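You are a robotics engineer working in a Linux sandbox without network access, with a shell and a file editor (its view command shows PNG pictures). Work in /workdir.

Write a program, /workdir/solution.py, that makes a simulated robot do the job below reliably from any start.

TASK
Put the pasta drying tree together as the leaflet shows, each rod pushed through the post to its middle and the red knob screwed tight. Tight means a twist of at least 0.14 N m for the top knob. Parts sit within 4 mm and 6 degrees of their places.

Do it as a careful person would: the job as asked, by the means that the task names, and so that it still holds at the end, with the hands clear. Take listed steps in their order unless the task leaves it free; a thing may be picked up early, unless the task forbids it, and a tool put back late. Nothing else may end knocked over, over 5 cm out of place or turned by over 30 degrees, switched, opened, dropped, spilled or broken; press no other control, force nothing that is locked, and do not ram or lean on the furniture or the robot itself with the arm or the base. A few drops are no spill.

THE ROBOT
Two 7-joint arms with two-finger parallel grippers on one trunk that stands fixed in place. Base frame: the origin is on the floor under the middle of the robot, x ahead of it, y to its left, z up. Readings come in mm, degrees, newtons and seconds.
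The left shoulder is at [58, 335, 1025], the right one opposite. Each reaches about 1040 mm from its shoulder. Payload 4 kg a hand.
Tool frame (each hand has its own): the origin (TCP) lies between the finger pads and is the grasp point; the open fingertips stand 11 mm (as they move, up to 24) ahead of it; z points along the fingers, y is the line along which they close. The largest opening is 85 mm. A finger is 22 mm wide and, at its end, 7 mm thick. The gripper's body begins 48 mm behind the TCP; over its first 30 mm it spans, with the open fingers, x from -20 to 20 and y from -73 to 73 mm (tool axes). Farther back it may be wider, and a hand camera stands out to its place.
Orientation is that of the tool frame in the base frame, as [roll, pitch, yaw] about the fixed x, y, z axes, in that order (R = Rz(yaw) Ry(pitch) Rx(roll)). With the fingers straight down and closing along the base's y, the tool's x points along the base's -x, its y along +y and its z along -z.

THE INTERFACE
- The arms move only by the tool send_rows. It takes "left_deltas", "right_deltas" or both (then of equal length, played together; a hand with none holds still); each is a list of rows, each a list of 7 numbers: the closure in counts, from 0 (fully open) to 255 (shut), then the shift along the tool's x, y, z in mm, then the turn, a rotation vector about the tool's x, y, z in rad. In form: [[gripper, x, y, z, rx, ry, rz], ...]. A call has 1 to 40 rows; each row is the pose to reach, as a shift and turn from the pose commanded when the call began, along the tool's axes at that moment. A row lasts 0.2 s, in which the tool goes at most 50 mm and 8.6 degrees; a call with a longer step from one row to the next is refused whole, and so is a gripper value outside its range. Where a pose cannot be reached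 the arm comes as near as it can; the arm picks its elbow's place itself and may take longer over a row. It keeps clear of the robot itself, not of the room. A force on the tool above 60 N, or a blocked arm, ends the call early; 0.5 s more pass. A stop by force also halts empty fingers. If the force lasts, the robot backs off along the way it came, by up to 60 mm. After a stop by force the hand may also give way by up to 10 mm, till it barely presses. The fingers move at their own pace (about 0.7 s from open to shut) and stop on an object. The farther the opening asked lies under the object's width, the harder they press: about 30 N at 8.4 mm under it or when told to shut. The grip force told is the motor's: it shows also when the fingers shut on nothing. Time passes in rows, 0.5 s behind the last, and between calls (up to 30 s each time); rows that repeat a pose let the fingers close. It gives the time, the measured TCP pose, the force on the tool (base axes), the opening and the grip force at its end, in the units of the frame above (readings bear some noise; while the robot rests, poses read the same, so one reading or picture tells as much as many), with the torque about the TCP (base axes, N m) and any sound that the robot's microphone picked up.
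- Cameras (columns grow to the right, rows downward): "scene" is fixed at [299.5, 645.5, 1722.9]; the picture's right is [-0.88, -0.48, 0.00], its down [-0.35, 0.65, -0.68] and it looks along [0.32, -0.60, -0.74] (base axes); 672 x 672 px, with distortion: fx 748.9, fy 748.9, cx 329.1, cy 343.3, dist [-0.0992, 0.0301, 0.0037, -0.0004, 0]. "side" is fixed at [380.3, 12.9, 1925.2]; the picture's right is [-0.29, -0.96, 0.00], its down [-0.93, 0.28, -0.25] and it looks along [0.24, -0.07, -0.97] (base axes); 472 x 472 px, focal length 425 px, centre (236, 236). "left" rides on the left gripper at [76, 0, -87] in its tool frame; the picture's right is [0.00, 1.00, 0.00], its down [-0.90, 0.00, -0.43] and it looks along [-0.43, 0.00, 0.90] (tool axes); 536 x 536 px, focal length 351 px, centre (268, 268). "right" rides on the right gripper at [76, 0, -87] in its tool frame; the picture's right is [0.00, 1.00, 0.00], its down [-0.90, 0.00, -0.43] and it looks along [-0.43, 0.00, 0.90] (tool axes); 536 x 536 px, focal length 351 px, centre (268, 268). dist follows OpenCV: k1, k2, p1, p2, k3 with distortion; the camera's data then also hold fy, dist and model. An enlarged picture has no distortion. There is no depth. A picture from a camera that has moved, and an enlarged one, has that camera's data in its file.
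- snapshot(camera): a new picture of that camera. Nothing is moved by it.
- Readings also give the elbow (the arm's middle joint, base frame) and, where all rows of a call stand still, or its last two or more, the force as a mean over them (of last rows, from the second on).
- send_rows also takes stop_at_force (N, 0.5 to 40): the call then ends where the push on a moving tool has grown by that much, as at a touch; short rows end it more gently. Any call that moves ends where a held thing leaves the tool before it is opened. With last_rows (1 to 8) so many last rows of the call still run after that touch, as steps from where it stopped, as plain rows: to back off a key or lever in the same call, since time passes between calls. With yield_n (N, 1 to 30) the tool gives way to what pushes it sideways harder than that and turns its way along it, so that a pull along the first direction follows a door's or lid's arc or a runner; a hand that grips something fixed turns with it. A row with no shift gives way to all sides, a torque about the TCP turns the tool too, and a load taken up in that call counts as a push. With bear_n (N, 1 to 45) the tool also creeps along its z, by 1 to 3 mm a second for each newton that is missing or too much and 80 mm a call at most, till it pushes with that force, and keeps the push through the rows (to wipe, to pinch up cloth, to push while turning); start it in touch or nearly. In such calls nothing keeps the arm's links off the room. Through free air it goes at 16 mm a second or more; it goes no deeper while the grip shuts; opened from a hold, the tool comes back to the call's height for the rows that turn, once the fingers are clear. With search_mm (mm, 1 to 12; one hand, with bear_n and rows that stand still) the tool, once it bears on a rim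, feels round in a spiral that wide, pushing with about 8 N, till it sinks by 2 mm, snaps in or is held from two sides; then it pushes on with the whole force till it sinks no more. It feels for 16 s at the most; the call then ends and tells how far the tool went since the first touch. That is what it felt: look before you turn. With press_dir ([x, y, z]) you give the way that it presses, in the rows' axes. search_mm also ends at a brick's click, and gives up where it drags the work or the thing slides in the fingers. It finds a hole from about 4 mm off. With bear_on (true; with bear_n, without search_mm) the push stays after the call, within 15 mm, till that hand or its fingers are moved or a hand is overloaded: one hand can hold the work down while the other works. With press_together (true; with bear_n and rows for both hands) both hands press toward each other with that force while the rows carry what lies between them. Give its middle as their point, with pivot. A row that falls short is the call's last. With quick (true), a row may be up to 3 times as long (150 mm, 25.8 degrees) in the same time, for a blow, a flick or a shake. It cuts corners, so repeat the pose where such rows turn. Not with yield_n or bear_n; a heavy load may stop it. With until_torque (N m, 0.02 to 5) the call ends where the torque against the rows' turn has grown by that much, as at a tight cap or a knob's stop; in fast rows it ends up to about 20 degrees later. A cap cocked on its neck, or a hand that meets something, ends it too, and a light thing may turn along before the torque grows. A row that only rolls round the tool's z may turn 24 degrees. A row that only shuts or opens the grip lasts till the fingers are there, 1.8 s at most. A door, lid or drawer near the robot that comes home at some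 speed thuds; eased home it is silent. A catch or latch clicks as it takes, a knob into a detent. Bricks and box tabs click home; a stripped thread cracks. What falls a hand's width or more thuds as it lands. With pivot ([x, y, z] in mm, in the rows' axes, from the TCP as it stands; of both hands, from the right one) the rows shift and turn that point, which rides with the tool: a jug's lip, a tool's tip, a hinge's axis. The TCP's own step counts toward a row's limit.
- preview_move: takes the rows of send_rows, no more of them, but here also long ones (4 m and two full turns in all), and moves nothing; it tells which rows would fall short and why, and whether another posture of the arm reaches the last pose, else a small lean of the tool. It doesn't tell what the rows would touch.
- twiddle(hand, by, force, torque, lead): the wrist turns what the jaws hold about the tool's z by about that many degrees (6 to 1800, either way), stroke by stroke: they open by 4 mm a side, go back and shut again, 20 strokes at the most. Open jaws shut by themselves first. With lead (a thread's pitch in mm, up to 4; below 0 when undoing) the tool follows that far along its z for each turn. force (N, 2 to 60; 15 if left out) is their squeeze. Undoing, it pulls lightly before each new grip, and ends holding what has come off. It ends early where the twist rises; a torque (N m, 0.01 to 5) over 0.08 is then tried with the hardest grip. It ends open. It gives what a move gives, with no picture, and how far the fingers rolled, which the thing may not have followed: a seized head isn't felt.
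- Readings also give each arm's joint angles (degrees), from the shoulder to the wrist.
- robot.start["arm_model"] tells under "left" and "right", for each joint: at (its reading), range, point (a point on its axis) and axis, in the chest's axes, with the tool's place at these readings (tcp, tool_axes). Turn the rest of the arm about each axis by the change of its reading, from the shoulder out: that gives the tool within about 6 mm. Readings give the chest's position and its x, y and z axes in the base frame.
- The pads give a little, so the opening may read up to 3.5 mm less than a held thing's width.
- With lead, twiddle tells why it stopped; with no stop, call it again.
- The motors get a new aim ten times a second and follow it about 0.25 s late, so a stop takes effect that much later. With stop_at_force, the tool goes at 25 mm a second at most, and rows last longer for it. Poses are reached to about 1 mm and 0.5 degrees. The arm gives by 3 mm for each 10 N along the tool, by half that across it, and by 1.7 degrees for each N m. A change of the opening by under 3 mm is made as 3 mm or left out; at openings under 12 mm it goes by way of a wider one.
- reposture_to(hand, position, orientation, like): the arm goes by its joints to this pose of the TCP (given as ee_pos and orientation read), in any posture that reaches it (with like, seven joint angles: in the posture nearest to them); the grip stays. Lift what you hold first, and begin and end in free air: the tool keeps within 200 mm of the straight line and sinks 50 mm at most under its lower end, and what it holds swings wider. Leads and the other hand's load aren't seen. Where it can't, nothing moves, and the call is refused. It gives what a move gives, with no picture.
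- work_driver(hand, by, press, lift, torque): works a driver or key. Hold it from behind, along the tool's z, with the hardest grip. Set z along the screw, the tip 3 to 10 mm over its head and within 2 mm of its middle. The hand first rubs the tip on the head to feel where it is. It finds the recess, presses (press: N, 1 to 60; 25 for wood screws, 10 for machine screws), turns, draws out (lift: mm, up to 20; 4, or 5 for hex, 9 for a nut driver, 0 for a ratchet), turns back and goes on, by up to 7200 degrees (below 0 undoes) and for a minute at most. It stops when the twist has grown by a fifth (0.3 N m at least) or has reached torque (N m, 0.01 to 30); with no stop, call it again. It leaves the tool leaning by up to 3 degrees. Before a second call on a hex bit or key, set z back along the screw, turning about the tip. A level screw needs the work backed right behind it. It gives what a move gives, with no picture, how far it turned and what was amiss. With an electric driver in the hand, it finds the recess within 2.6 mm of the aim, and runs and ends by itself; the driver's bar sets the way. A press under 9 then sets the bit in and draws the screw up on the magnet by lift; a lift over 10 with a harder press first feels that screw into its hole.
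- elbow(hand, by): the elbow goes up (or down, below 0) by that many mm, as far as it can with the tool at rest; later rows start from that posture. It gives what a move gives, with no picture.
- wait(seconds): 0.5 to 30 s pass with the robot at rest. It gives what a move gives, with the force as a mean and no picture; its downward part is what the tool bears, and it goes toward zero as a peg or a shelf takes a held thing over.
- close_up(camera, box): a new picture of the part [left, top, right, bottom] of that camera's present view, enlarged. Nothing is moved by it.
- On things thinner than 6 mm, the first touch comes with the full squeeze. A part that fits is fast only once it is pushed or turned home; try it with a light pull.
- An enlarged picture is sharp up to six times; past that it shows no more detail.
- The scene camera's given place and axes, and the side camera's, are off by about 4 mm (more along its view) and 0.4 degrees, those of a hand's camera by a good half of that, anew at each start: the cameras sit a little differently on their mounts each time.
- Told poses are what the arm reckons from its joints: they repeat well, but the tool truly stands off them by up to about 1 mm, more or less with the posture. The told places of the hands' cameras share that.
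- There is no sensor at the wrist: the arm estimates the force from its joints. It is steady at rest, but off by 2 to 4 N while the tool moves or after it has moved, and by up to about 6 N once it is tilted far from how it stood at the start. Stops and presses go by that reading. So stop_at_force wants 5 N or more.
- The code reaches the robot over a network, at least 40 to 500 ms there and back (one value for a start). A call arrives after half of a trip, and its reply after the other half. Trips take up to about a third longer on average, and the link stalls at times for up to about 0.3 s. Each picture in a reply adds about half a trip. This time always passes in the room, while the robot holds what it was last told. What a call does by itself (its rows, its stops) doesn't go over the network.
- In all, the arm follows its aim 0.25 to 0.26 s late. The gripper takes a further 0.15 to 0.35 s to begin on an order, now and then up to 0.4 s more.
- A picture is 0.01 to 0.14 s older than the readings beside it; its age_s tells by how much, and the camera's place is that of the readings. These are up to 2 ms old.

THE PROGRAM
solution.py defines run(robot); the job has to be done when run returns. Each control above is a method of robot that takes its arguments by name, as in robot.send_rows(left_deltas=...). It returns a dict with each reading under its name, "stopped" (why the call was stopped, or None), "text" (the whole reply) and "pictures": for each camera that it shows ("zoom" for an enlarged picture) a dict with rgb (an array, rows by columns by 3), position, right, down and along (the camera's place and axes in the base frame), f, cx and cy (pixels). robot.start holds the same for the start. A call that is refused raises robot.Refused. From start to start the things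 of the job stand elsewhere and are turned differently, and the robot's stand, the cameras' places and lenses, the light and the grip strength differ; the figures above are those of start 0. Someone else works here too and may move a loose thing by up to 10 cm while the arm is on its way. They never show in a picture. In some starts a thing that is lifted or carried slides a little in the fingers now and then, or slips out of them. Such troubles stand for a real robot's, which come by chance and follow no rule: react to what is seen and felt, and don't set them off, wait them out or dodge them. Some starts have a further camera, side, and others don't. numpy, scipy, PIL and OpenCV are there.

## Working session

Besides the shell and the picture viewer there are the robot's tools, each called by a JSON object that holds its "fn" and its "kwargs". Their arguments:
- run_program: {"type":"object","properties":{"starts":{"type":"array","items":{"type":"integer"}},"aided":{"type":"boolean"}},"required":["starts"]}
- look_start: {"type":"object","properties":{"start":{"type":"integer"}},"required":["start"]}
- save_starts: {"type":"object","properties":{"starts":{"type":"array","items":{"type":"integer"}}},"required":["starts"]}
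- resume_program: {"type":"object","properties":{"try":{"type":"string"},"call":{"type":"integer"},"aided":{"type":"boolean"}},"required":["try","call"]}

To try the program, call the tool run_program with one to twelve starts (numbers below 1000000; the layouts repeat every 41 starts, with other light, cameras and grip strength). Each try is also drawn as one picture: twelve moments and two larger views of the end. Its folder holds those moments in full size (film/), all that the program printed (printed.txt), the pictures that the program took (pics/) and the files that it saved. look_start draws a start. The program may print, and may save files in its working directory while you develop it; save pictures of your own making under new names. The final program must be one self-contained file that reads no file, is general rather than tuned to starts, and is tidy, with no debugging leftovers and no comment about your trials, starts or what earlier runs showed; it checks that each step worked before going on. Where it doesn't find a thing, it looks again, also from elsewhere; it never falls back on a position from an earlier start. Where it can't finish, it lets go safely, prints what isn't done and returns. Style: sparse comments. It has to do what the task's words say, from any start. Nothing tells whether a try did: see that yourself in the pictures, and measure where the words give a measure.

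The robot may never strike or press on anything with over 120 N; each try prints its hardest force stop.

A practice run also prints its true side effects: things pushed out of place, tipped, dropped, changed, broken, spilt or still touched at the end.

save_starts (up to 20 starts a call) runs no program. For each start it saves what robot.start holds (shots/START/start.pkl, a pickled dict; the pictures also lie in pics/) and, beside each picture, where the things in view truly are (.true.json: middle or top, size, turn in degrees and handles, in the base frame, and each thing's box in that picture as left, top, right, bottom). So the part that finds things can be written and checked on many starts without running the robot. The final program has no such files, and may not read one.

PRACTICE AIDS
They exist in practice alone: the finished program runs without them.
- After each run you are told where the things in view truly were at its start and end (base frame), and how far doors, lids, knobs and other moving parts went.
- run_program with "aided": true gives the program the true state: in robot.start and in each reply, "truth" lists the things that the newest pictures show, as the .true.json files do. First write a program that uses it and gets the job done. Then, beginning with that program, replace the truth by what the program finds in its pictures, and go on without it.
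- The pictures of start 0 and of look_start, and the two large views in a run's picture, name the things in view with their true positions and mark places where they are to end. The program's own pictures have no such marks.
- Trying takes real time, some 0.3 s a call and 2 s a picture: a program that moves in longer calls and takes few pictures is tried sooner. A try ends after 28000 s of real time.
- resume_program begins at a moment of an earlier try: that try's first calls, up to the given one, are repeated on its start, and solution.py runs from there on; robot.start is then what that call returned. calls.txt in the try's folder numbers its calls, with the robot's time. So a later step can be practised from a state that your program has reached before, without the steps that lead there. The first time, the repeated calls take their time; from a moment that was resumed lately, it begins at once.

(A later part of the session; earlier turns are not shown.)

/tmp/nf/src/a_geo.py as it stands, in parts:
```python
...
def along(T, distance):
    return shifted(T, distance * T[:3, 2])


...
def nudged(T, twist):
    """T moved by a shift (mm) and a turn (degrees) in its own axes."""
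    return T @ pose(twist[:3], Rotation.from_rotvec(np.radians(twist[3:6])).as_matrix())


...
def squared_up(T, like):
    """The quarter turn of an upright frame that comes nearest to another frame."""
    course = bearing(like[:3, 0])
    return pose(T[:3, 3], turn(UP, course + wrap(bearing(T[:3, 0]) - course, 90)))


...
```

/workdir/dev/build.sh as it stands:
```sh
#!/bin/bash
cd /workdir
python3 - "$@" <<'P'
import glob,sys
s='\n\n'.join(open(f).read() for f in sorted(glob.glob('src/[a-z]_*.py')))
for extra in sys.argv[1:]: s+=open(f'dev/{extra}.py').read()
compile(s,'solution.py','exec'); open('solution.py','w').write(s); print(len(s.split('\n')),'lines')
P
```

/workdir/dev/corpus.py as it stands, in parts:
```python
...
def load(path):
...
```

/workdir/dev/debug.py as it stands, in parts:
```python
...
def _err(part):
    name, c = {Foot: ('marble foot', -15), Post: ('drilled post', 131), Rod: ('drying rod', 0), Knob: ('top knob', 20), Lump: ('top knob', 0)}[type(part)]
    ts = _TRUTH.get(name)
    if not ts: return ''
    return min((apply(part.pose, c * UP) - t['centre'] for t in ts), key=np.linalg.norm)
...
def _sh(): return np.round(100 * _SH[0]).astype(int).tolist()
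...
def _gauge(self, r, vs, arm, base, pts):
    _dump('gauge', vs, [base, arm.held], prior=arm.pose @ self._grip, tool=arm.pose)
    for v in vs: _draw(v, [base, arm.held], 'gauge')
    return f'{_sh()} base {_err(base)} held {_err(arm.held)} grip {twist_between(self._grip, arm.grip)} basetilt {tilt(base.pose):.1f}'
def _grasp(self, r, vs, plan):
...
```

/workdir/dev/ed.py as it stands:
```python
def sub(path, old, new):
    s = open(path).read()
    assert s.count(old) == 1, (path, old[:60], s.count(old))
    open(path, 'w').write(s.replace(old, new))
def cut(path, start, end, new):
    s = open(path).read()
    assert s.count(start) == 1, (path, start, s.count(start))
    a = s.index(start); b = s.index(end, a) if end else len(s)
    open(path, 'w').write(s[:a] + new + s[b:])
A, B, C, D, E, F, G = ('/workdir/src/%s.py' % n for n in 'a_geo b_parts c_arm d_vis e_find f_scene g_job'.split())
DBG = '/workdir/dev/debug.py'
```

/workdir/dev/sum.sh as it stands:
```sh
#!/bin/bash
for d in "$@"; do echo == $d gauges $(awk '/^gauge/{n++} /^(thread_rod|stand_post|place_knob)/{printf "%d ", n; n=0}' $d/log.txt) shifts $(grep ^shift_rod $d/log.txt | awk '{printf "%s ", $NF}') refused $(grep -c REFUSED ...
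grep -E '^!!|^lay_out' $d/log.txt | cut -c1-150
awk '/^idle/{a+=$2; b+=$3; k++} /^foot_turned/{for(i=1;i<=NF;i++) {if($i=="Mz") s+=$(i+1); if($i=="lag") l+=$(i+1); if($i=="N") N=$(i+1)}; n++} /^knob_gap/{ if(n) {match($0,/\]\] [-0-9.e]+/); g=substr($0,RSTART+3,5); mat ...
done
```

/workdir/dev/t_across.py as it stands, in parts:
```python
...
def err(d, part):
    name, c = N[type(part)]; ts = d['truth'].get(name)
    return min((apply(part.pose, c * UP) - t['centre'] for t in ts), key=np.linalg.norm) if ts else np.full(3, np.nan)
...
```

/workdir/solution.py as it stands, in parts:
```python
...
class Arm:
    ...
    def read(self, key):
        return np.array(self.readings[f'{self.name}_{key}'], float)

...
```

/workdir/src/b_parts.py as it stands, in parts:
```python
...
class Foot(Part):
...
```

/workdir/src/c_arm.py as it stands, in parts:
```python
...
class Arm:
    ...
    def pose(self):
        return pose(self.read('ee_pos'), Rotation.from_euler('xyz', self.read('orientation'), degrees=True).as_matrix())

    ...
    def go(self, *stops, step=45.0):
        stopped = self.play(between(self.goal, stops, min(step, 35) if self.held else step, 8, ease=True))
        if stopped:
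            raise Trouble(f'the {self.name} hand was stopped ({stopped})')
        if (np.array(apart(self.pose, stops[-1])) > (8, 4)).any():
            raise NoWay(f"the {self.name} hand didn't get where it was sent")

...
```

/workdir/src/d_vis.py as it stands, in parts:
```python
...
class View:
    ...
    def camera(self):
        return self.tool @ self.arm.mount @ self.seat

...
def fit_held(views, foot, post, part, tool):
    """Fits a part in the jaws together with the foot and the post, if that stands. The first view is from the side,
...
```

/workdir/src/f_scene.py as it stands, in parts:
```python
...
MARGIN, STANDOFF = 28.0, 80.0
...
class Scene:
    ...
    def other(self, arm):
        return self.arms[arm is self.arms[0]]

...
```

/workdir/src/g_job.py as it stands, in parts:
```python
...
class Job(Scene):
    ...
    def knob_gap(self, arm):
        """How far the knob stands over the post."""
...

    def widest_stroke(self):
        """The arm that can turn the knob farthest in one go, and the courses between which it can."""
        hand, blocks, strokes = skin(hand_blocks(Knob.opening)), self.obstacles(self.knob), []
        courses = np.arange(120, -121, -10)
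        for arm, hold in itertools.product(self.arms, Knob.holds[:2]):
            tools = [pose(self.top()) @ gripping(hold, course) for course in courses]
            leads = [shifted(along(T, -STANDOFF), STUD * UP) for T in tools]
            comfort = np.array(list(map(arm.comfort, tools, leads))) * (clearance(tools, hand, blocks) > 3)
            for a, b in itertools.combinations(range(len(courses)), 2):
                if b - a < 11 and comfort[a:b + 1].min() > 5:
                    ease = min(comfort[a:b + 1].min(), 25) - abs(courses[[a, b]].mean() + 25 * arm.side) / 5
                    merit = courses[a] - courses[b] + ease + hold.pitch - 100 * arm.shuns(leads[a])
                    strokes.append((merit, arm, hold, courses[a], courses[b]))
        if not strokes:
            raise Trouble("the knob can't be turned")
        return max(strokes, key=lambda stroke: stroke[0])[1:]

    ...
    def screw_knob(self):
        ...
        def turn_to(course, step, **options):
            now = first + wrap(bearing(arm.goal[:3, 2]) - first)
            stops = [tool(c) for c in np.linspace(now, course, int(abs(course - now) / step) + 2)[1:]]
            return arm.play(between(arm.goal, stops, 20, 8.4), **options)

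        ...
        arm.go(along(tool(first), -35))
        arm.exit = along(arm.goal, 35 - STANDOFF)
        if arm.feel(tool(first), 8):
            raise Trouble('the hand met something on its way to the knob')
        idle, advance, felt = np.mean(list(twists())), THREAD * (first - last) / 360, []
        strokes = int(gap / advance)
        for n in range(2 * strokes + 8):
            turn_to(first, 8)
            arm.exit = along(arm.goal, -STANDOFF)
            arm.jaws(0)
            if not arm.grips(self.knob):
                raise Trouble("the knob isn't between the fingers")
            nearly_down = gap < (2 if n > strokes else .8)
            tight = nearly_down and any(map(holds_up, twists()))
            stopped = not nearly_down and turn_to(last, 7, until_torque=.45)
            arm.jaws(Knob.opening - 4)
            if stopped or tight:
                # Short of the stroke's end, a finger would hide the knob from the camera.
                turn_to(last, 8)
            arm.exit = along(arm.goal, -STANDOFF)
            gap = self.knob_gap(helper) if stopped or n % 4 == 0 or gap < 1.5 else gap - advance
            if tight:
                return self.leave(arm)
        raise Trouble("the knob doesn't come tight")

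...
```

View /tmp/a.png

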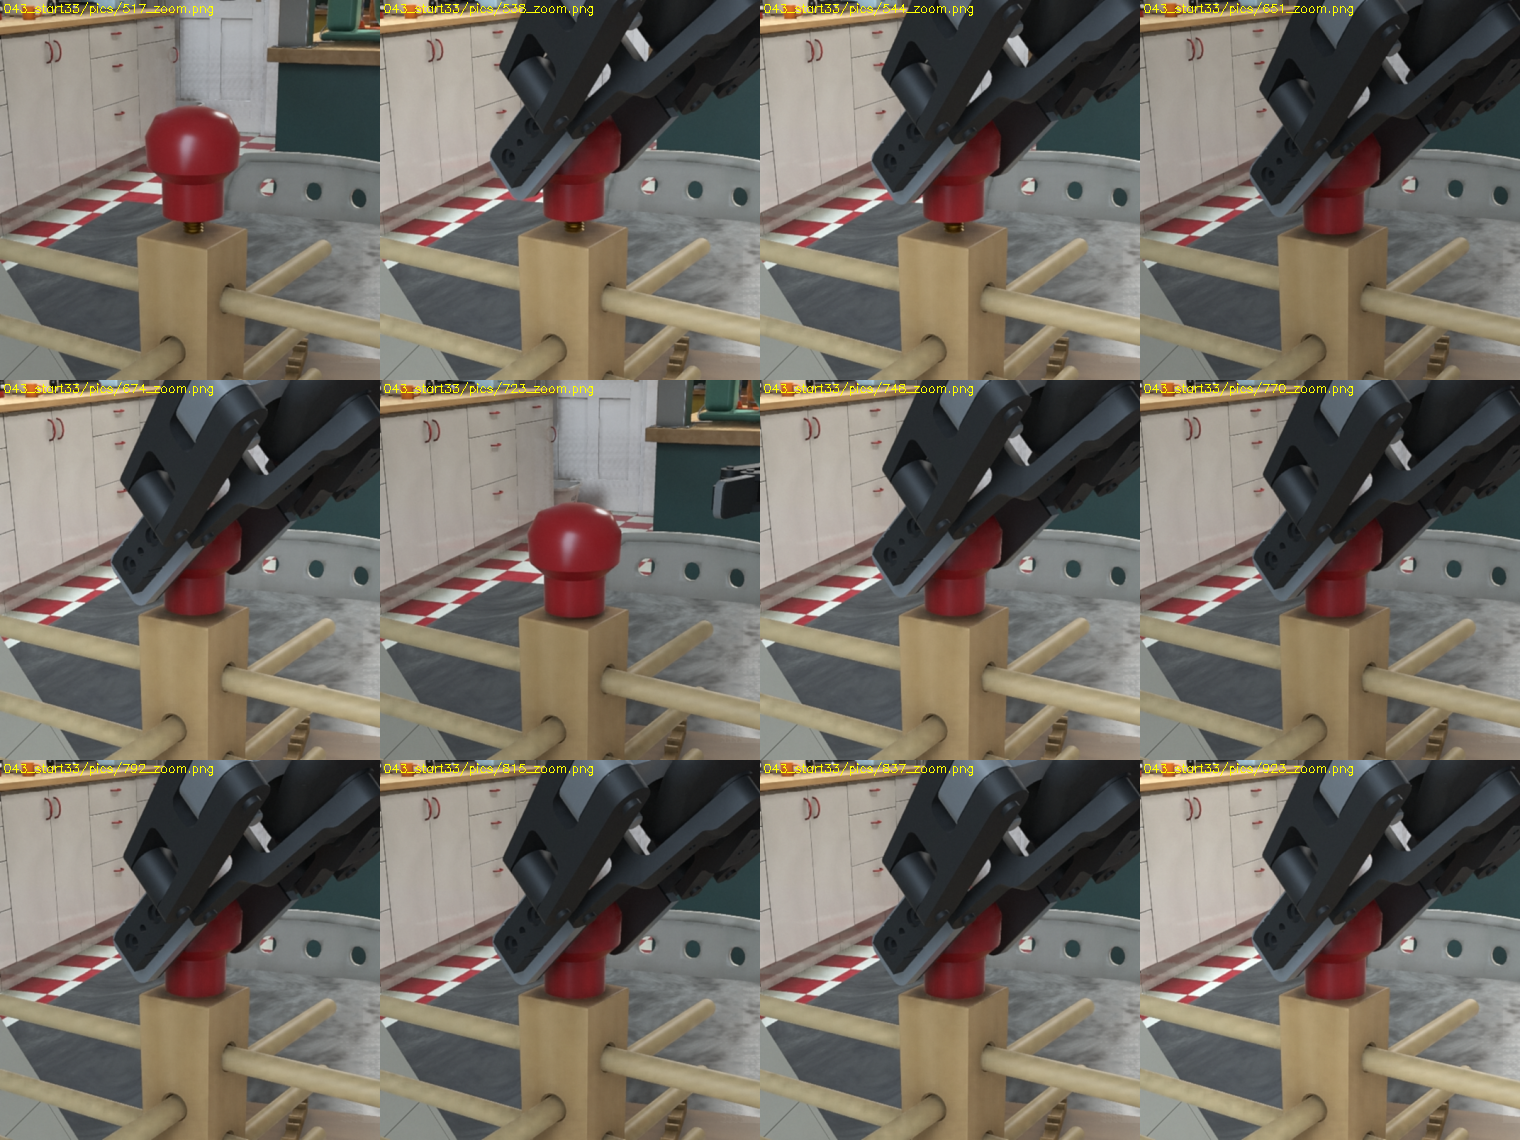

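```bash
cd /workdir/dev && python3 - <<'P'
from ed import *
sub(G,"""            if stopped or tight:
                # Short of the stroke's end, a finger would hide the knob from the camera.
                turn_to(last, 8)
            arm.exit = along(arm.goal, -STANDOFF)
            gap = self.knob_gap(helper) if stopped or n % 4 == 0 or gap < 1.5 else gap - advance
""","""            arm.exit = along(arm.goal, -STANDOFF)
            gap = self.gap_under_hand(arm) if stopped or n % 4 == 0 or gap < 1.5 else gap - advance
""")
sub(G,'''    def widest_stroke(self):
''','''    def gap_under_hand(self, arm):
        """The knob's gap while an open hand is round it. The hand draws back if it hides too much."""
        with suppress(Missing):
            return self.knob_gap(self.other(arm))
        place = arm.goal
        arm.go(along(place, -45), step=20)
        gap = self.knob_gap(self.other(arm))
        arm.go(place, step=10)
        return gap

    def widest_stroke(self):
''')
P
cat > t_across2.py <<'P'
from t_across import *
rng = np.random.default_rng(2); R = []
for f in sorted(sum((glob.glob(f'/workdir/runs/{p}*/d*_gauge.pkl') for p in sys.argv[1:]), [])):
    d = load(f); base, part = d['parts']; vs = d['views']
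    if len(vs) < 2 or not d['truth'].get('drilled post'): continue
    post = base if isinstance(base, Post) else None
    foot = Foot(pose()) if post else base
    if post:
        for v in vs: v.screens = [(foot if t == 'foot' else t, b) for t, b in v.screens]
        F0 = next(b[0] for t, b in vs[0].screens if t is foot); F0 = squared_up(pose(np.r_[F0[:2, 3], 770], F0[:3, :3]), base.pose)
    else: F0 = foot.pose
    e0 = err(d, part) - err(d, base); out = []
    if not np.linalg.norm(e0) < 12: continue
    for amp in (0, 1):
        foot.pose = nudged(F0, amp * rng.uniform(-1, 1, 6) * [6, 6, 0, 0, 0, 2]); part.pose = d['prior']
        s = fit_held(vs, foot, post, part, d['tool']); e = err(d, part) - err(d, base); e -= e @ part.axis * part.axis
        out += [np.linalg.norm(e), s.min()]
    e0 -= e0 @ part.axis * part.axis
    R.append((part.name, np.linalg.norm(e0), *out))
    if out[2] > 2.5 or out[3] < .55: print(d['path'][:-10], part.name, np.round(R[-1][1:], 2))
for k in ('post', 'rod', 'knob'):
    a = np.array([r[1:] for r in R if r[0] == k]); print(k, len(a), 'median', np.median(a, 0), '>2:', (a[:, [0, 1, 3]] > 2).sum(0), 'low', (a[:, [2, 4]] < .55).sum(0))
P
(OMP_NUM_THREADS=1 python3 t_across2.py 044 037 034 033 032 031 > /tmp/o1 2>&1 & OMP_NUM_THREADS=1 python3 t_across2.py 030 029 028 027 026 > /tmp/o2 2>&1; wait); cat /tmp/o1 /tmp/o2
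```

```text
032_start82/d020 rod [0.79 2.06 0.56 1.96 0.54]
034_start91/d060 rod [0.44 1.34 0.51 1.27 0.5 ]
post 41 median [1.06 1.08 0.93 1.05 0.93] >2: [2 3 3] low [0 0]
rod 152 median [0.7  0.69 0.88 0.69 0.88] >2: [21  1  0] low [1 2]
knob 22 median [0.75 0.66 0.93 0.74 0.93] >2: [0 0 1] low [0 0]
027_start50/d010 post [1.21 2.95 0.72 2.98 0.72]
030_start60/d045 rod [ 0.23 18.76  0.38 18.66  0.32]
030_start60/d047 rod [ 0.62 12.91  0.46 12.91  0.47]
post 47 median [0.78 0.81 0.95 0.82 0.95] >2: [0 3 3] low [0 0]
rod 185 median [0.87 0.76 0.88 0.76 0.88] >2: [15  4  4] low [2 2]
knob 50 median [0.82 0.83 0.91 0.84 0.92] >2: [10  0  0] low [0 0]
```

```bash
cd /workdir && dev/build.sh && awk 'length > 120' solution.py; cp solution.py dev/clean_045.py; python3 - <<'P'
p='/workdir/dev/debug.py'; s=open(p).read()
s=s.replace("""    return f'{_sh()} base {_err(base)} held {_err(arm.held)} grip""","""    return f'{_sh()} rel {_err(arm.held) - _err(base) if len(_err(base)) and len(_err(arm.held)) else ""} base {_err(base)} held {_err(arm.held)} grip""")
open(p,'w').write(s)
P
cd dev && python3 t_fake.py 0 3 2>&1 | tail -3; cd .. && dev/build.sh debug
```

```text
2034 lines
3 [711.  64.] 9 t 589 cpu 13 {'bend': 86, 'preview': 60, 'nomove': 1, 'rows': 150, 'short': 0} []
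2175 lines
```

{"fn": "run_program", "kwargs": {"starts": [36,33,77], "aided": true}}

```text
start 36: the program ran to its end; ended at 1198 s after 560 calls; force stops 0; side effects: none; picture: runs/045_start36/film.png
truly, at the start (base frame, mm): marble foot middle [723.0, -3.0, 755.0], turned 56.0 degrees; drilled post middle [672.0, 187.0, 766.0], turned -99.0 degrees; drying rod middle [703.0, 388.0, 769.0], turned -99.0 degrees; drying rod middle [696.0, 343.0, 769.0], turned -99.0 degrees; drying rod middle [689.0, 299.0, 769.0], turned -99.0 degrees; drying rod middle [682.0, 255.0, 769.0], turned -99.0 degrees; drying rod middle [683.0, -421.0, 769.0], turned -94.0 degrees; drying rod middle [686.0, -376.0, 769.0], turned -94.0 degrees; drying rod middle [690.0, -332.0, 769.0], turned -94.0 degrees; drying rod middle [693.0, -287.0, 769.0], turned -94.0 degrees; top knob middle [758.0, -247.0, 770.0], turned 59.0 degrees; post board middle [686.0, 284.0, 755.0], turned -99.0 degrees; rod board middle [691.0, -317.0, 755.0], turned -94.0 degrees
truly, at the end (base frame, mm): marble foot middle [723.0, -3.0, 755.0], turned 56.0 degrees; drilled post middle [723.0, -3.0, 877.0], turned -125.0 degrees; drying rod middle [723.0, -4.0, 850.0], turned -126.0 degrees; drying rod middle [723.0, -3.0, 970.0], turned -126.0 degrees; drying rod middle [724.0, -4.0, 930.0], turned -126.0 degrees; drying rod middle [724.0, -5.0, 890.0], turned -126.0 degrees; drying rod middle [722.0, -4.0, 950.0], turned -35.0 degrees; drying rod middle [722.0, -4.0, 910.0], turned -36.0 degrees; drying rod middle [723.0, -3.0, 870.0], turned -36.0 degrees; drying rod middle [723.0, -3.0, 830.0], turned -36.0 degrees; top knob middle [723.0, -3.0, 1016.0], turned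 59.0 degrees; rod board middle [691.0, -317.0, 755.0], turned -94.0 degrees; post board middle [687.0, 285.0, 755.0], turned -99.0 degrees
The tree is put together.
time 1196.8 calls 560 cpu 62 MB 324

start 33: the program ran to its end; ended at 1169 s after 678 calls; force stops 0; side effects: none; picture: runs/045_start33/film.png
truly, at the start (base frame, mm): marble foot middle [744.0, -55.0, 755.0], turned -12.0 degrees; drilled post middle [681.0, 144.0, 766.0], turned -89.0 degrees; drying rod middle [677.0, 347.0, 769.0], turned -89.0 degrees; drying rod middle [678.0, 302.0, 769.0], turned -89.0 degrees; drying rod middle [678.0, 257.0, 769.0], turned -89.0 degrees; drying rod middle [679.0, 212.0, 769.0], turned -89.0 degrees; drying rod middle [691.0, -452.0, 769.0], turned -85.0 degrees; drying rod middle [687.0, -408.0, 769.0], turned -85.0 degrees; drying rod middle [683.0, -363.0, 769.0], turned -85.0 degrees; drying rod middle [679.0, -318.0, 769.0], turned -85.0 degrees; top knob middle [714.0, -154.0, 761.0], turned 10.0 degrees; rod board middle [682.0, -348.0, 755.0], turned -85.0 degrees; post board middle [679.0, 242.0, 755.0], turned -89.0 degrees
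truly, at the end (base frame, mm): marble foot middle [744.0, -55.0, 755.0], turned -12.0 degrees; drilled post middle [744.0, -55.0, 877.0], turned -102.0 degrees; drying rod middle [743.0, -55.0, 970.0], turned -103.0 degrees; drying rod middle [743.0, -55.0, 930.0], turned -103.0 degrees; drying rod middle [743.0, -55.0, 890.0], turned -103.0 degrees; drying rod middle [742.0, -55.0, 850.0], turned -103.0 degrees; drying rod middle [743.0, -56.0, 830.0], turned -13.0 degrees; drying rod middle [743.0, -55.0, 870.0], turned -13.0 degrees; drying rod middle [743.0, -56.0, 910.0], turned -13.0 degrees; drying rod middle [743.0, -56.0, 950.0], turned -13.0 degrees; top knob middle [744.0, -55.0, 1016.0], turned -73.0 degrees; rod board middle [682.0, -348.0, 755.0], turned -85.0 degrees
The tree is put together.
time 1168.6 calls 678 cpu 106 MB 333

start 77: the program ran to its end; ended at 1090 s after 604 calls; force stops 0; side effects: none; picture: runs/045_start77/film.png
truly, at the start (base frame, mm): marble foot middle [723.0, -3.0, 755.0], turned 56.0 degrees; drilled post middle [672.0, 187.0, 766.0], turned -99.0 degrees; drying rod middle [703.0, 388.0, 769.0], turned -99.0 degrees; drying rod middle [696.0, 343.0, 769.0], turned -99.0 degrees; drying rod middle [689.0, 299.0, 769.0], turned -99.0 degrees; drying rod middle [682.0, 255.0, 769.0], turned -99.0 degrees; drying rod middle [683.0, -421.0, 769.0], turned -94.0 degrees; drying rod middle [686.0, -376.0, 769.0], turned -94.0 degrees; drying rod middle [690.0, -332.0, 769.0], turned -94.0 degrees; drying rod middle [693.0, -287.0, 769.0], turned -94.0 degrees; top knob middle [758.0, -247.0, 770.0], turned 59.0 degrees; rod board middle [691.0, -317.0, 755.0], turned -94.0 degrees
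truly, at the end (base frame, mm): marble foot middle [723.0, -3.0, 755.0], turned 56.0 degrees; drilled post middle [722.0, -3.0, 877.0], turned -125.0 degrees; drying rod middle [721.0, -3.0, 850.0], turned -126.0 degrees; drying rod middle [722.0, -3.0, 970.0], turned -124.0 degrees; drying rod middle [722.0, -3.0, 930.0], turned -124.0 degrees; drying rod middle [721.0, -2.0, 890.0], turned -126.0 degrees; drying rod middle [722.0, -3.0, 950.0], turned -35.0 degrees; drying rod middle [723.0, -3.0, 910.0], turned -34.0 degrees; drying rod middle [722.0, -3.0, 870.0], turned -35.0 degrees; drying rod middle [722.0, -4.0, 830.0], turned -35.0 degrees; top knob middle [722.0, -3.0, 1016.0], turned 58.0 degrees; rod board middle [691.0, -317.0, 755.0], turned -94.0 degrees; post board middle [686.0, 284.0, 755.0], turned -99.0 degrees
fit rod 4: the rod isn't where it should be
The tree is put together.
time 1089.6 calls 604 cpu 84 MB 330
```

```bash
cd /workdir && cp dev/clean_045.py solution.py; dev/sum.sh runs/045_start36 runs/045_start33 runs/045_start77 | cut -c1-600; for s in 36 33 77; do echo == $s; grep "^gauge" runs/045_start$s/log.txt | sed 's/.*\]\] rel //; s/ base.*//' | tr '\n' ' '; echo; done; grep -E "^knob_gap|^!! knob" runs/045_start33/log.txt | sed 's/cpu [0-9.]* //' | cut -c1-150 | tail -32
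```

```text
== runs/045_start36 gauges 3 1 1 1 1 1 1 1 1 2 shifts 6 refused 0 footturn 0 blind 0
0.12/0.05 g0.330 y | 0.07/0.08 g0.118 y | 0.10/0.08 g-0.22 y126.0 | 0.27/0.30 g-0.42 y58.0 | N 28.5 11
== runs/045_start33 gauges 2 1 1 1 1 1 1 1 1 2 shifts refused 0 footturn 0 blind 0
lay_out call 119 t=279.2 cpu 41.9 
!! knob_gap call 561 t=1038.8: the knob isn't on the stud
!! knob_gap call 630 t=1101.2: the knob isn't on the stud
0.01/0.09 g-1.19 y | -0.03/0.09 g0.882 y | 0.09/0.09 g-0.36 y | -0.03/0.06 g-2.41 y | 0.08/0.01 g-0.24 y24.0 | 0.16/0.01 g-0.08 y-73.0 | N 29.2 11
== runs/045_start77 gauges 2 1 3 1 1 1 1 1 1 2 shifts 4 5 refused 0 footturn 0 blind 0
!! gauge call 193 t=366.1: the rod isn't where it should be
!! thread_rod call 193 t=366.1: the rod isn't where it should be
!! measure_rods call 220 t=415.4: rod 4 isn't to be seen in the post
0.06/0.01 g0.214 y143.0 | 0.16/0.13 g0.037 y58.0 | 0.43/0.35 g-0.03 y58.0 | 0.63/0.68 g-0.03 y58.0 | N 30.4 11
== 36
[ 0.5 -2.   1.5] [ 0.1 -1.2  1.1] [ 0.3 -1.   1.3] [ 0.1 -0.5 -0.5] [-0.5  0.2 -0.8] [ 0.1 -1.2  0.1] [-1.2 -0.4 -0.6] [ 0.2  0.4 -0.3] [-0.9 -0.9 -0.4] [ 0.6 -0.5 -0.1] [ 0.1  0.6 -0.3] [-0.3 -0.3  0.1] [ 0.2 -0.4 -0.4] 
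== 33
[-0.8 -0.6  1.8] [-0.8 -1.2  0.8] [-1.1  0.8  1. ] [ 0.7 -0.2 -1.3] [-1.   0.5  1.3] [-0.1  0.1 -1.2] [0.1 0.5 1.1] [-0.9 -0.2 -0.5] [ 0.7 -0.1  0.7] [-0.6  0.3 -0.6] [-1.2  0.1  0.6] [-1.  -0.2 -0. ] 
== 77
[ 0.8 -0.7  0.5] [ 0.5 -0.7  1.1] [-0.9  1.1 -0.2] [-0.   1.  -0.9] [-0.6  0.5 -1.4] [ 0.1  0.5 -0.5] [-1.3  0.5 -0.7] [ 0.   0.1 -0.2] [-1.   1.5  0.7] [-0.9 -1.2  0.1] [0.3 1.1 0.2] [-0.2  0.2  0.8] [ 0.  -0.2 -0.5] [-0.1 -0.5 -0.7] 
knob_gap call 385 t=740.9 [[95]] 6.826496639290725 [([744.0, -55.0, 1024.0], -30.0), ([744.0, -55.0, 877.0], -102.0)]
knob_gap call 390 t=752.0 [[97]] 7.128523528723562 [([744.0, -55.0, 1024.0], -30.0), ([744.0, -55.0, 877.0], -102.0)]
knob_gap call 408 t=779.5 [[95]] 7.2015849245967045 [([744.0, -55.0, 1024.0], -81.0), ([744.0, -55.0, 877.0], -101.0)]
knob_gap call 413 t=787.1 [[97]] 7.220714035378726 [([743.0, -55.0, 1023.0], -111.0), ([743.0, -55.0, 877.0], -101.0)]
knob_gap call 418 t=795.4 [[95]] 6.778981092089921 [([744.0, -55.0, 1023.0], -175.0), ([744.0, -55.0, 877.0], -101.0)]
knob_gap call 423 t=806.0 [[97]] 6.86888232197212 [([744.0, -55.0, 1023.0], 103.0), ([744.0, -55.0, 877.0], -102.0)]
knob_gap call 428 t=816.4 [[98]] 6.443418875412078 [([744.0, -55.0, 1023.0], 3.0), ([744.0, -55.0, 877.0], -103.0)]
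knob_gap call 433 t=825.6 [[95]] 6.186269731967149 [([744.0, -55.0, 1022.0], -40.0), ([744.0, -55.0, 877.0], -102.0)]
knob_gap call 438 t=834.8 [[100]] 5.7316336868710565 [([744.0, -55.0, 1022.0], -118.0), ([744.0, -55.0, 877.0], -101.0)]
knob_gap call 443 t=844.1 [[92]] 5.660840638871392 [([744.0, -55.0, 1022.0], 180.0), ([744.0, -55.0, 877.0], -101.0)]
knob_gap call 448 t=855.4 [[98]] 5.524032299039465 [([744.0, -55.0, 1022.0], 82.0), ([744.0, -55.0, 877.0], -101.0)]
knob_gap call 453 t=866.3 [[95]] 5.215537068535837 [([744.0, -55.0, 1021.0], -6.0), ([744.0, -55.0, 877.0], -102.0)]
knob_gap call 462 t=891.8 [[97]] 4.557780045936355 [([744.0, -55.0, 1021.0], 168.0), ([744.0, -55.0, 877.0], -102.0)]
knob_gap call 467 t=900.4 [[99]] 4.264699126285532 [([744.0, -55.0, 1021.0], 137.0), ([744.0, -55.0, 877.0], -102.0)]
knob_gap call 472 t=908.3 [[100]] 4.078702938010316 [([744.0, -55.0, 1020.0], 93.0), ([744.0, -55.0, 877.0], -102.0)]
knob_gap call 477 t=917.8 [[95]] 3.9863718461128426 [([744.0, -55.0, 1020.0], -1.0), ([744.0, -55.0, 877.0], -102.0)]
knob_gap call 482 t=927.1 [[94]] 3.4686350283454916 [([744.0, -55.0, 1020.0], -71.0), ([744.0, -55.0, 877.0], -101.0)]
knob_gap call 487 t=937.2 [[98]] 3.3616966841126668 [([744.0, -55.0, 1020.0], -121.0), ([744.0, -55.0, 877.0], -102.0)]
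knob_gap call 492 t=946.0 [[97]] 3.0698278885037245 [([744.0, -55.0, 1019.0], 177.0), ([744.0, -55.0, 877.0], -102.0)]
knob_gap call 497 t=955.7 [[98]] 2.8717452272390545 [([744.0, -55.0, 1019.0], 115.0), ([744.0, -55.0, 877.0], -101.0)]
knob_gap call 502 t=964.5 [[97]] 2.692914783724529 [([744.0, -55.0, 1019.0], 57.0), ([744.0, -55.0, 877.0], -101.0)]
knob_gap call 507 t=975.9 [[95]] 2.6186673831021965 [([744.0, -55.0, 1019.0], -42.0), ([744.0, -55.0, 877.0], -103.0)]
knob_gap call 512 t=986.8 [[94]] 2.0242024889407375 [([744.0, -55.0, 1018.0], -100.0), ([744.0, -55.0, 877.0], -101.0)]
knob_gap call 517 t=997.8 [[60]] 0.7016603836202887 [([744.0, -55.0, 1018.0], 163.0), ([744.0, -55.0, 877.0], -102.0)]
knob_gap call 539 t=1017.8 [[60]] -1.1942199734622179 [([744.0, -55.0, 1018.0], 63.0), ([744.0, -55.0, 877.0], -103.0)]
!! knob_gap call 561 t=1038.8: the knob isn't on the stud
knob_gap call 563 t=1040.5 [[100]] 0.8827492964638505 [([744.0, -55.0, 1017.0], -36.0), ([744.0, -55.0, 877.0], -102.0)]
knob_gap call 586 t=1062.4 [[53]] -0.361162244942848 [([744.0, -55.0, 1017.0], -136.0), ([744.0, -55.0, 877.0], -103.0)]
knob_gap call 608 t=1081.4 [[53]] -2.415169423785466 [([744.0, -55.0, 1017.0], 124.0), ([744.0, -55.0, 877.0], -103.0)]
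!! knob_gap call 630 t=1101.2: the knob isn't on the stud
knob_gap call 632 t=1102.9 [[98]] -0.2459837562880561 [([744.0, -55.0, 1016.0], 24.0), ([744.0, -55.0, 877.0], -103.0)]
knob_gap call 655 t=1126.1 [[60]] -0.08416886643667806 [([744.0, -55.0, 1016.0], -73.0), ([744.0, -55.0, 877.0], -102.0)]
```

```bash
cd /workdir && for s in 33 36 77; do echo == $s; awk '/^idle/{printf "i%s ", $2} /^foot_turned/{for(i=1;i<=NF;i++) {if($i=="Mz") printf "%s", $(i+1); if($i=="lag") printf "(%s) ", $(i+1)}; n++} /^knob_gap/{ if(n) {match($0,/101[67].0\], [-0-9.]+/); printf " => y%s\n", substr($0,RSTART+9,RLENGTH-9)}; n=0}' runs/045_start$s/log.txt; echo; grep widest runs/045_start$s/log.txt; done; grep "send r" runs/045_start33/log.txt | tail -32 | head -14 | cut -c1-200
```

```text
== 33
i-0.29 i-0.21 i-0.23 i-0.18 i-0.22 i-0.2 i-0.13 i0.21 i0.19 i0.29 i0.47 -0.45(0.09) -0.29(-0.14) 0.04(-0.03) 0.02(0.32) -0.29(0.20) -0.15(0.21) 0.14(0.02) 0.32(-0.10) 0.46(0.04)  => y
-0.46(0.18) -0.12(0.06) -0.04(0.28) -0.17(0.02) -0.04(-0.00) -0.16(0.11) 0.14(-0.21) 0.03(0.16) 0.27(-0.06)  => y-36.0
-0.46(-0.15) -0.22(0.16) -0.19(0.15) -0.05(0.19) 0.12(0.10) 0.13(-0.02) 0.25(-0.01) 0.59(-0.07) 0.4(0.17)  => y-136.0
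-0.3(-0.13) -0.38(0.28) -0.44(0.12) -0.23(0.00) -0.11(0.16) 0.12(0.07) 0.23(-0.25) 0.18(-0.04) 0.39(-0.10)  => y124.0
-0.33(0.08) -0.27(-0.21) -0.07(-0.30) 0.1(-0.14) 0.0(-0.07) 0.11(0.21) 0.26(0.09) 0.45(-0.20) 0.25(-0.16)  => y24.0
-0.27(-0.25) -0.16(-0.07) -0.24(-0.15) -0.05(-0.24) -0.03(-0.10) 0.11(-0.15) 0.6(-0.01) 0.59(0.16) 0.66(0.17)  => y-73.0

widest_stroke call 385 t=740.9 cpu 0.0 ('right', Hold(height=24.0, pitch=45, sink=12.0, rise=0.0), np.int64(80), np.int64(-20))
== 36
i-0.07 i0.04 i-0.11 i-0.13 i0.0 i0.1 i0.09 i0.0 i-0.07 i0.14 i0.13 0.03(0.23) 0.15(-0.01) 0.13(0.05) 0.19(0.03) 0.17(-0.07) -0.01(0.18) 0.15(0.11) 0.23(0.12) 0.12(0.11)  => y-35.0
0.04(-0.07) 0.03(0.09) 0.01(0.05) 0.11(0.22) 0.03(0.03) 0.15(0.24) 0.31(0.16) 0.2(0.05) -0.11(0.31)  => y-135.0
0.12(0.21) 0.11(-0.01) 0.01(0.25) 0.15(-0.14) 0.18(0.23) 0.09(0.14) 0.07(0.13) 0.17(0.09) 0.07(0.26)  => y126.0
0.13(0.01) -0.08(0.09) 0.1(0.05) 0.22(0.16) 0.25(0.27) 0.46(0.79) 0.46(1.23) 0.3(0.63) 0.68(1.27)  => y58.0

widest_stroke call 329 t=726.6 cpu 0.0 ('right', Hold(height=24.0, pitch=55, sink=12.0, rise=0.0), np.int64(80), np.int64(-20))
== 77
i-0.22 i-0.22 i0.0 i0.08 i0.05 i0.09 i0.0 i-0.2 i-0.07 i-0.11 i0.21 -0.16(-0.03) 0.17(0.08) -0.2(-0.15) -0.08(0.06) 0.18(0.01) 0.17(0.07) 0.13(0.14) 0.02(0.00) 0.03(0.06)  => y143.0
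-0.07(0.15) -0.02(0.12) 0.06(0.09) 0.12(0.10) 0.09(-0.09) -0.08(0.07) 0.28(0.38) 0.19(0.33) 0.59(0.96)  => y58.0
0.49(1.01) 0.39(0.54) -0.02(0.19) 0.7(1.00) 0.35(0.47) 0.03(0.52) 0.64(0.62) 0.22(0.40) 0.71(0.76)  => y58.0
0.59(1.17)  => y58.0

widest_stroke call 369 t=688.0 cpu 0.0 ('right', Hold(height=24.0, pitch=55, sink=12.0, rise=0.0), np.int64(80), np.int64(-20))
  269 send r [701.6, -244.8, 922.4] F [-2.7, 0.4, -3.6] M [0.38, -0.8, -0.1] 9.9 [-30  60 -53  63   8  62  75]  
  271 send r [731.7, -106.5, 920.6] F [-2.6, 0.5, -3.0] M [0.25, -0.81, -0.23] 9.9 [-14  62 -49  56   8  58  66]  
  307 send r [626.8, -321.9, 778.7] F [-2.5, -1.0, -2.8] M [0.23, -0.76, 0.18] 27.9 [-10  45 -12 120  -6 -23  16]  
  318 send r [699.7, -264.5, 963.7] F [-2.1, 1.6, -1.5] M [-0.08, -0.61, -0.15] 9.9 [-33  61 -63  58  17  69  70]  
  319 send r [703.4, -246.5, 963.7] F [-1.7, -0.3, -1.7] M [0.31, -0.47, -0.09] 9.9 [-31  61 -62  58  17  68  69]  
  321 send r [731.9, -107.0, 961.1] F [-1.5, 0.4, -0.2] M [0.13, -0.64, -0.15] 9.9 [-15  62 -59  51  18  64  59]  
  358 send r [559.5, -269.7, 776.3] F [-2.7, -0.7, 0.3] M [0.11, -0.22, 0.51] 52.4 [ 26  52  -9 106  76  54  28]  
  382 send r [739.7, -63.4, 1035.9] F [-2.5, 1.0, -0.8] M [0.22, -0.49, -0.29] 34.4 [  1  48 -15  50 -29  65  76] stopped in row 12 (right hand): the force on the tool changed by as much as was asked;
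  394 send r [742.8, -61.7, 1034.8] F [-1.9, 2.1, -0.6] M [-0.19, -0.46, -0.08] 52.1 [ -1  53 -18  43 -30  72  78]  
  406 send r [737.4, -58.6, 1034.1] F [-3.1, -1.4, -4.4] M [0.44, -0.47, 0.16] 34.7 [ 20  32   2  82 -19  23  24] stopped in row 9 (right hand): the torque grew by the amount asked; the commanded pose
  411 send r [738.8, -60.5, 1034.2] F [-2.8, 0.5, -2.5] M [0.2, -0.67, -0.19] 34.7 [ -2  39 -22  72 -22  36  54] stopped in row 6 (right hand): the torque grew by the amount asked; the commanded pose 
  416 send r [735.8, -57.6, 1035.4] F [-2.7, -1.6, -1.9] M [0.23, -0.66, 0.17] 34.7 [ 35  32  18  82 -12  22   2] stopped in row 11 (right hand): the torque grew by the amount asked; the commanded pos
  421 send r [735.7, -54.4, 1035.7] F [-4.5, -0.8, -1.4] M [0.12, -0.78, 0.3] 34.4 [ 53  39  40  77  -5  30 -28] stopped in row 13 (right hand): the torque grew by the amount asked; the commanded pose
  426 send r [736.5, -50.3, 1034.8] F [-3.5, -3.5, -3.0] M [0.43, -0.43, 0.65] 35.3 [ 59  49  50  63  -3  48 -50]  
```

```bash
cd /workdir; ls; ls dev | head -80; grep -n "def \|^class " src/g_job.py
```

```text
dev
pics
runs
shots
solution.py
src
src_bak_030
src_bak_037
src_bak_043
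start0
__pycache__
base.py
build.sh
clean_035.py
clean_036.py
clean_040.py
clean_043.py
clean_045.py
corpus.py
debug.py
ed.py
f1.txt
f3.txt
fake12.txt
fault.py
first.py
k0.py
k1.py
l1.txt
l2.txt
late.py
m.py
off.py
old
sum.sh
t1.py
t2.py
t3.py
t_48.py
t_across.py
t_across2.py
t_across_sum.py
t_all.py
t_cal.py
t_carry.py
t_depth.py
t_ends.py
t_fake.py
t_foot.py
t_fp.py
t_gauge.py
t_hold.py
t_hold2.py
t_insp.py
t_k.py
t_knob.py
t_l22.py
t_lay.py
t_lay2.py
t_meas.py
t_moved.py
t_nw.py
t_nw2.py
t_nw3.py
t_off.py
t_off2.py
t_one.py
t_post.py
t_rev.py
t_rk.py
t_rod.py
t_rods.py
t_screw.py
t_slide.py
t_stray.py
t_stroke.py
t_under.py
t_view.py
tab.py
x_tight.py
9:class Job(Scene):
10:    def __init__(self, robot):
15:    def hole(self, i):
18:    def bore(self, i, rod, way):
24:    def seat(self):
27:    def top(self):
30:    def straighten(self):
36:    def follow_post(self):
40:    def knob_is_on(self):
44:    def nearer_arm(self, place):
49:    def pictures(self, sights):
59:    def lookouts(self):
72:    def prepare(self):
96:    def survey(self, rounds=1):
104:    def identify(self, views):
126:    def notice_post(self, views):
143:    def notice_rod(self):
154:    def locate_knob(self, views):
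170:    def examine_knob(self, place):
187:    def plan_for(self, kind, spots, leads, extra=(), side=0):
202:    def rests(self, part):
223:    def lay_out(self, part, spots, leads, extra):
244:    def fetch_knob(self):
259:    def attend(self, plan, points, elevation, distance, skip):
265:    def gauge(self, arm, base, points):
276:    def dither(self, arm, misses):
282:    def unmoved(self, arm, points):
288:    def inspect(self, arm, points):
300:    def ready_knob(self):
308:    def stand_post(self):
332:    def thread_rod(self, i):
366:    def offset(self, i):
370:    def span(self, indices):
373:    def measure_rods(self, arm, indices, reach=30):
382:    def review_rods(self, indices, reach=30):
396:    def shift_rod(self, i):
419:    def fit_rod(self, i):
431:    def check_rods(self):
442:    def around_top(self):
445:    def place_knob(self):
467:    def knob_gap(self, arm):
478:    def gap_under_hand(self, arm):
488:    def widest_stroke(self):
505:    def foot_turned(self, arm):
516:    def screw_knob(self):
521:        def tool(course):
524:        def turn_to(course, step, **options):
529:        def twists():
535:        def holds_up(twist):
568:    def fit_knob(self):
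573:    def clear_hands(self):
577:    def let_go(self):
596:def run(robot):
```

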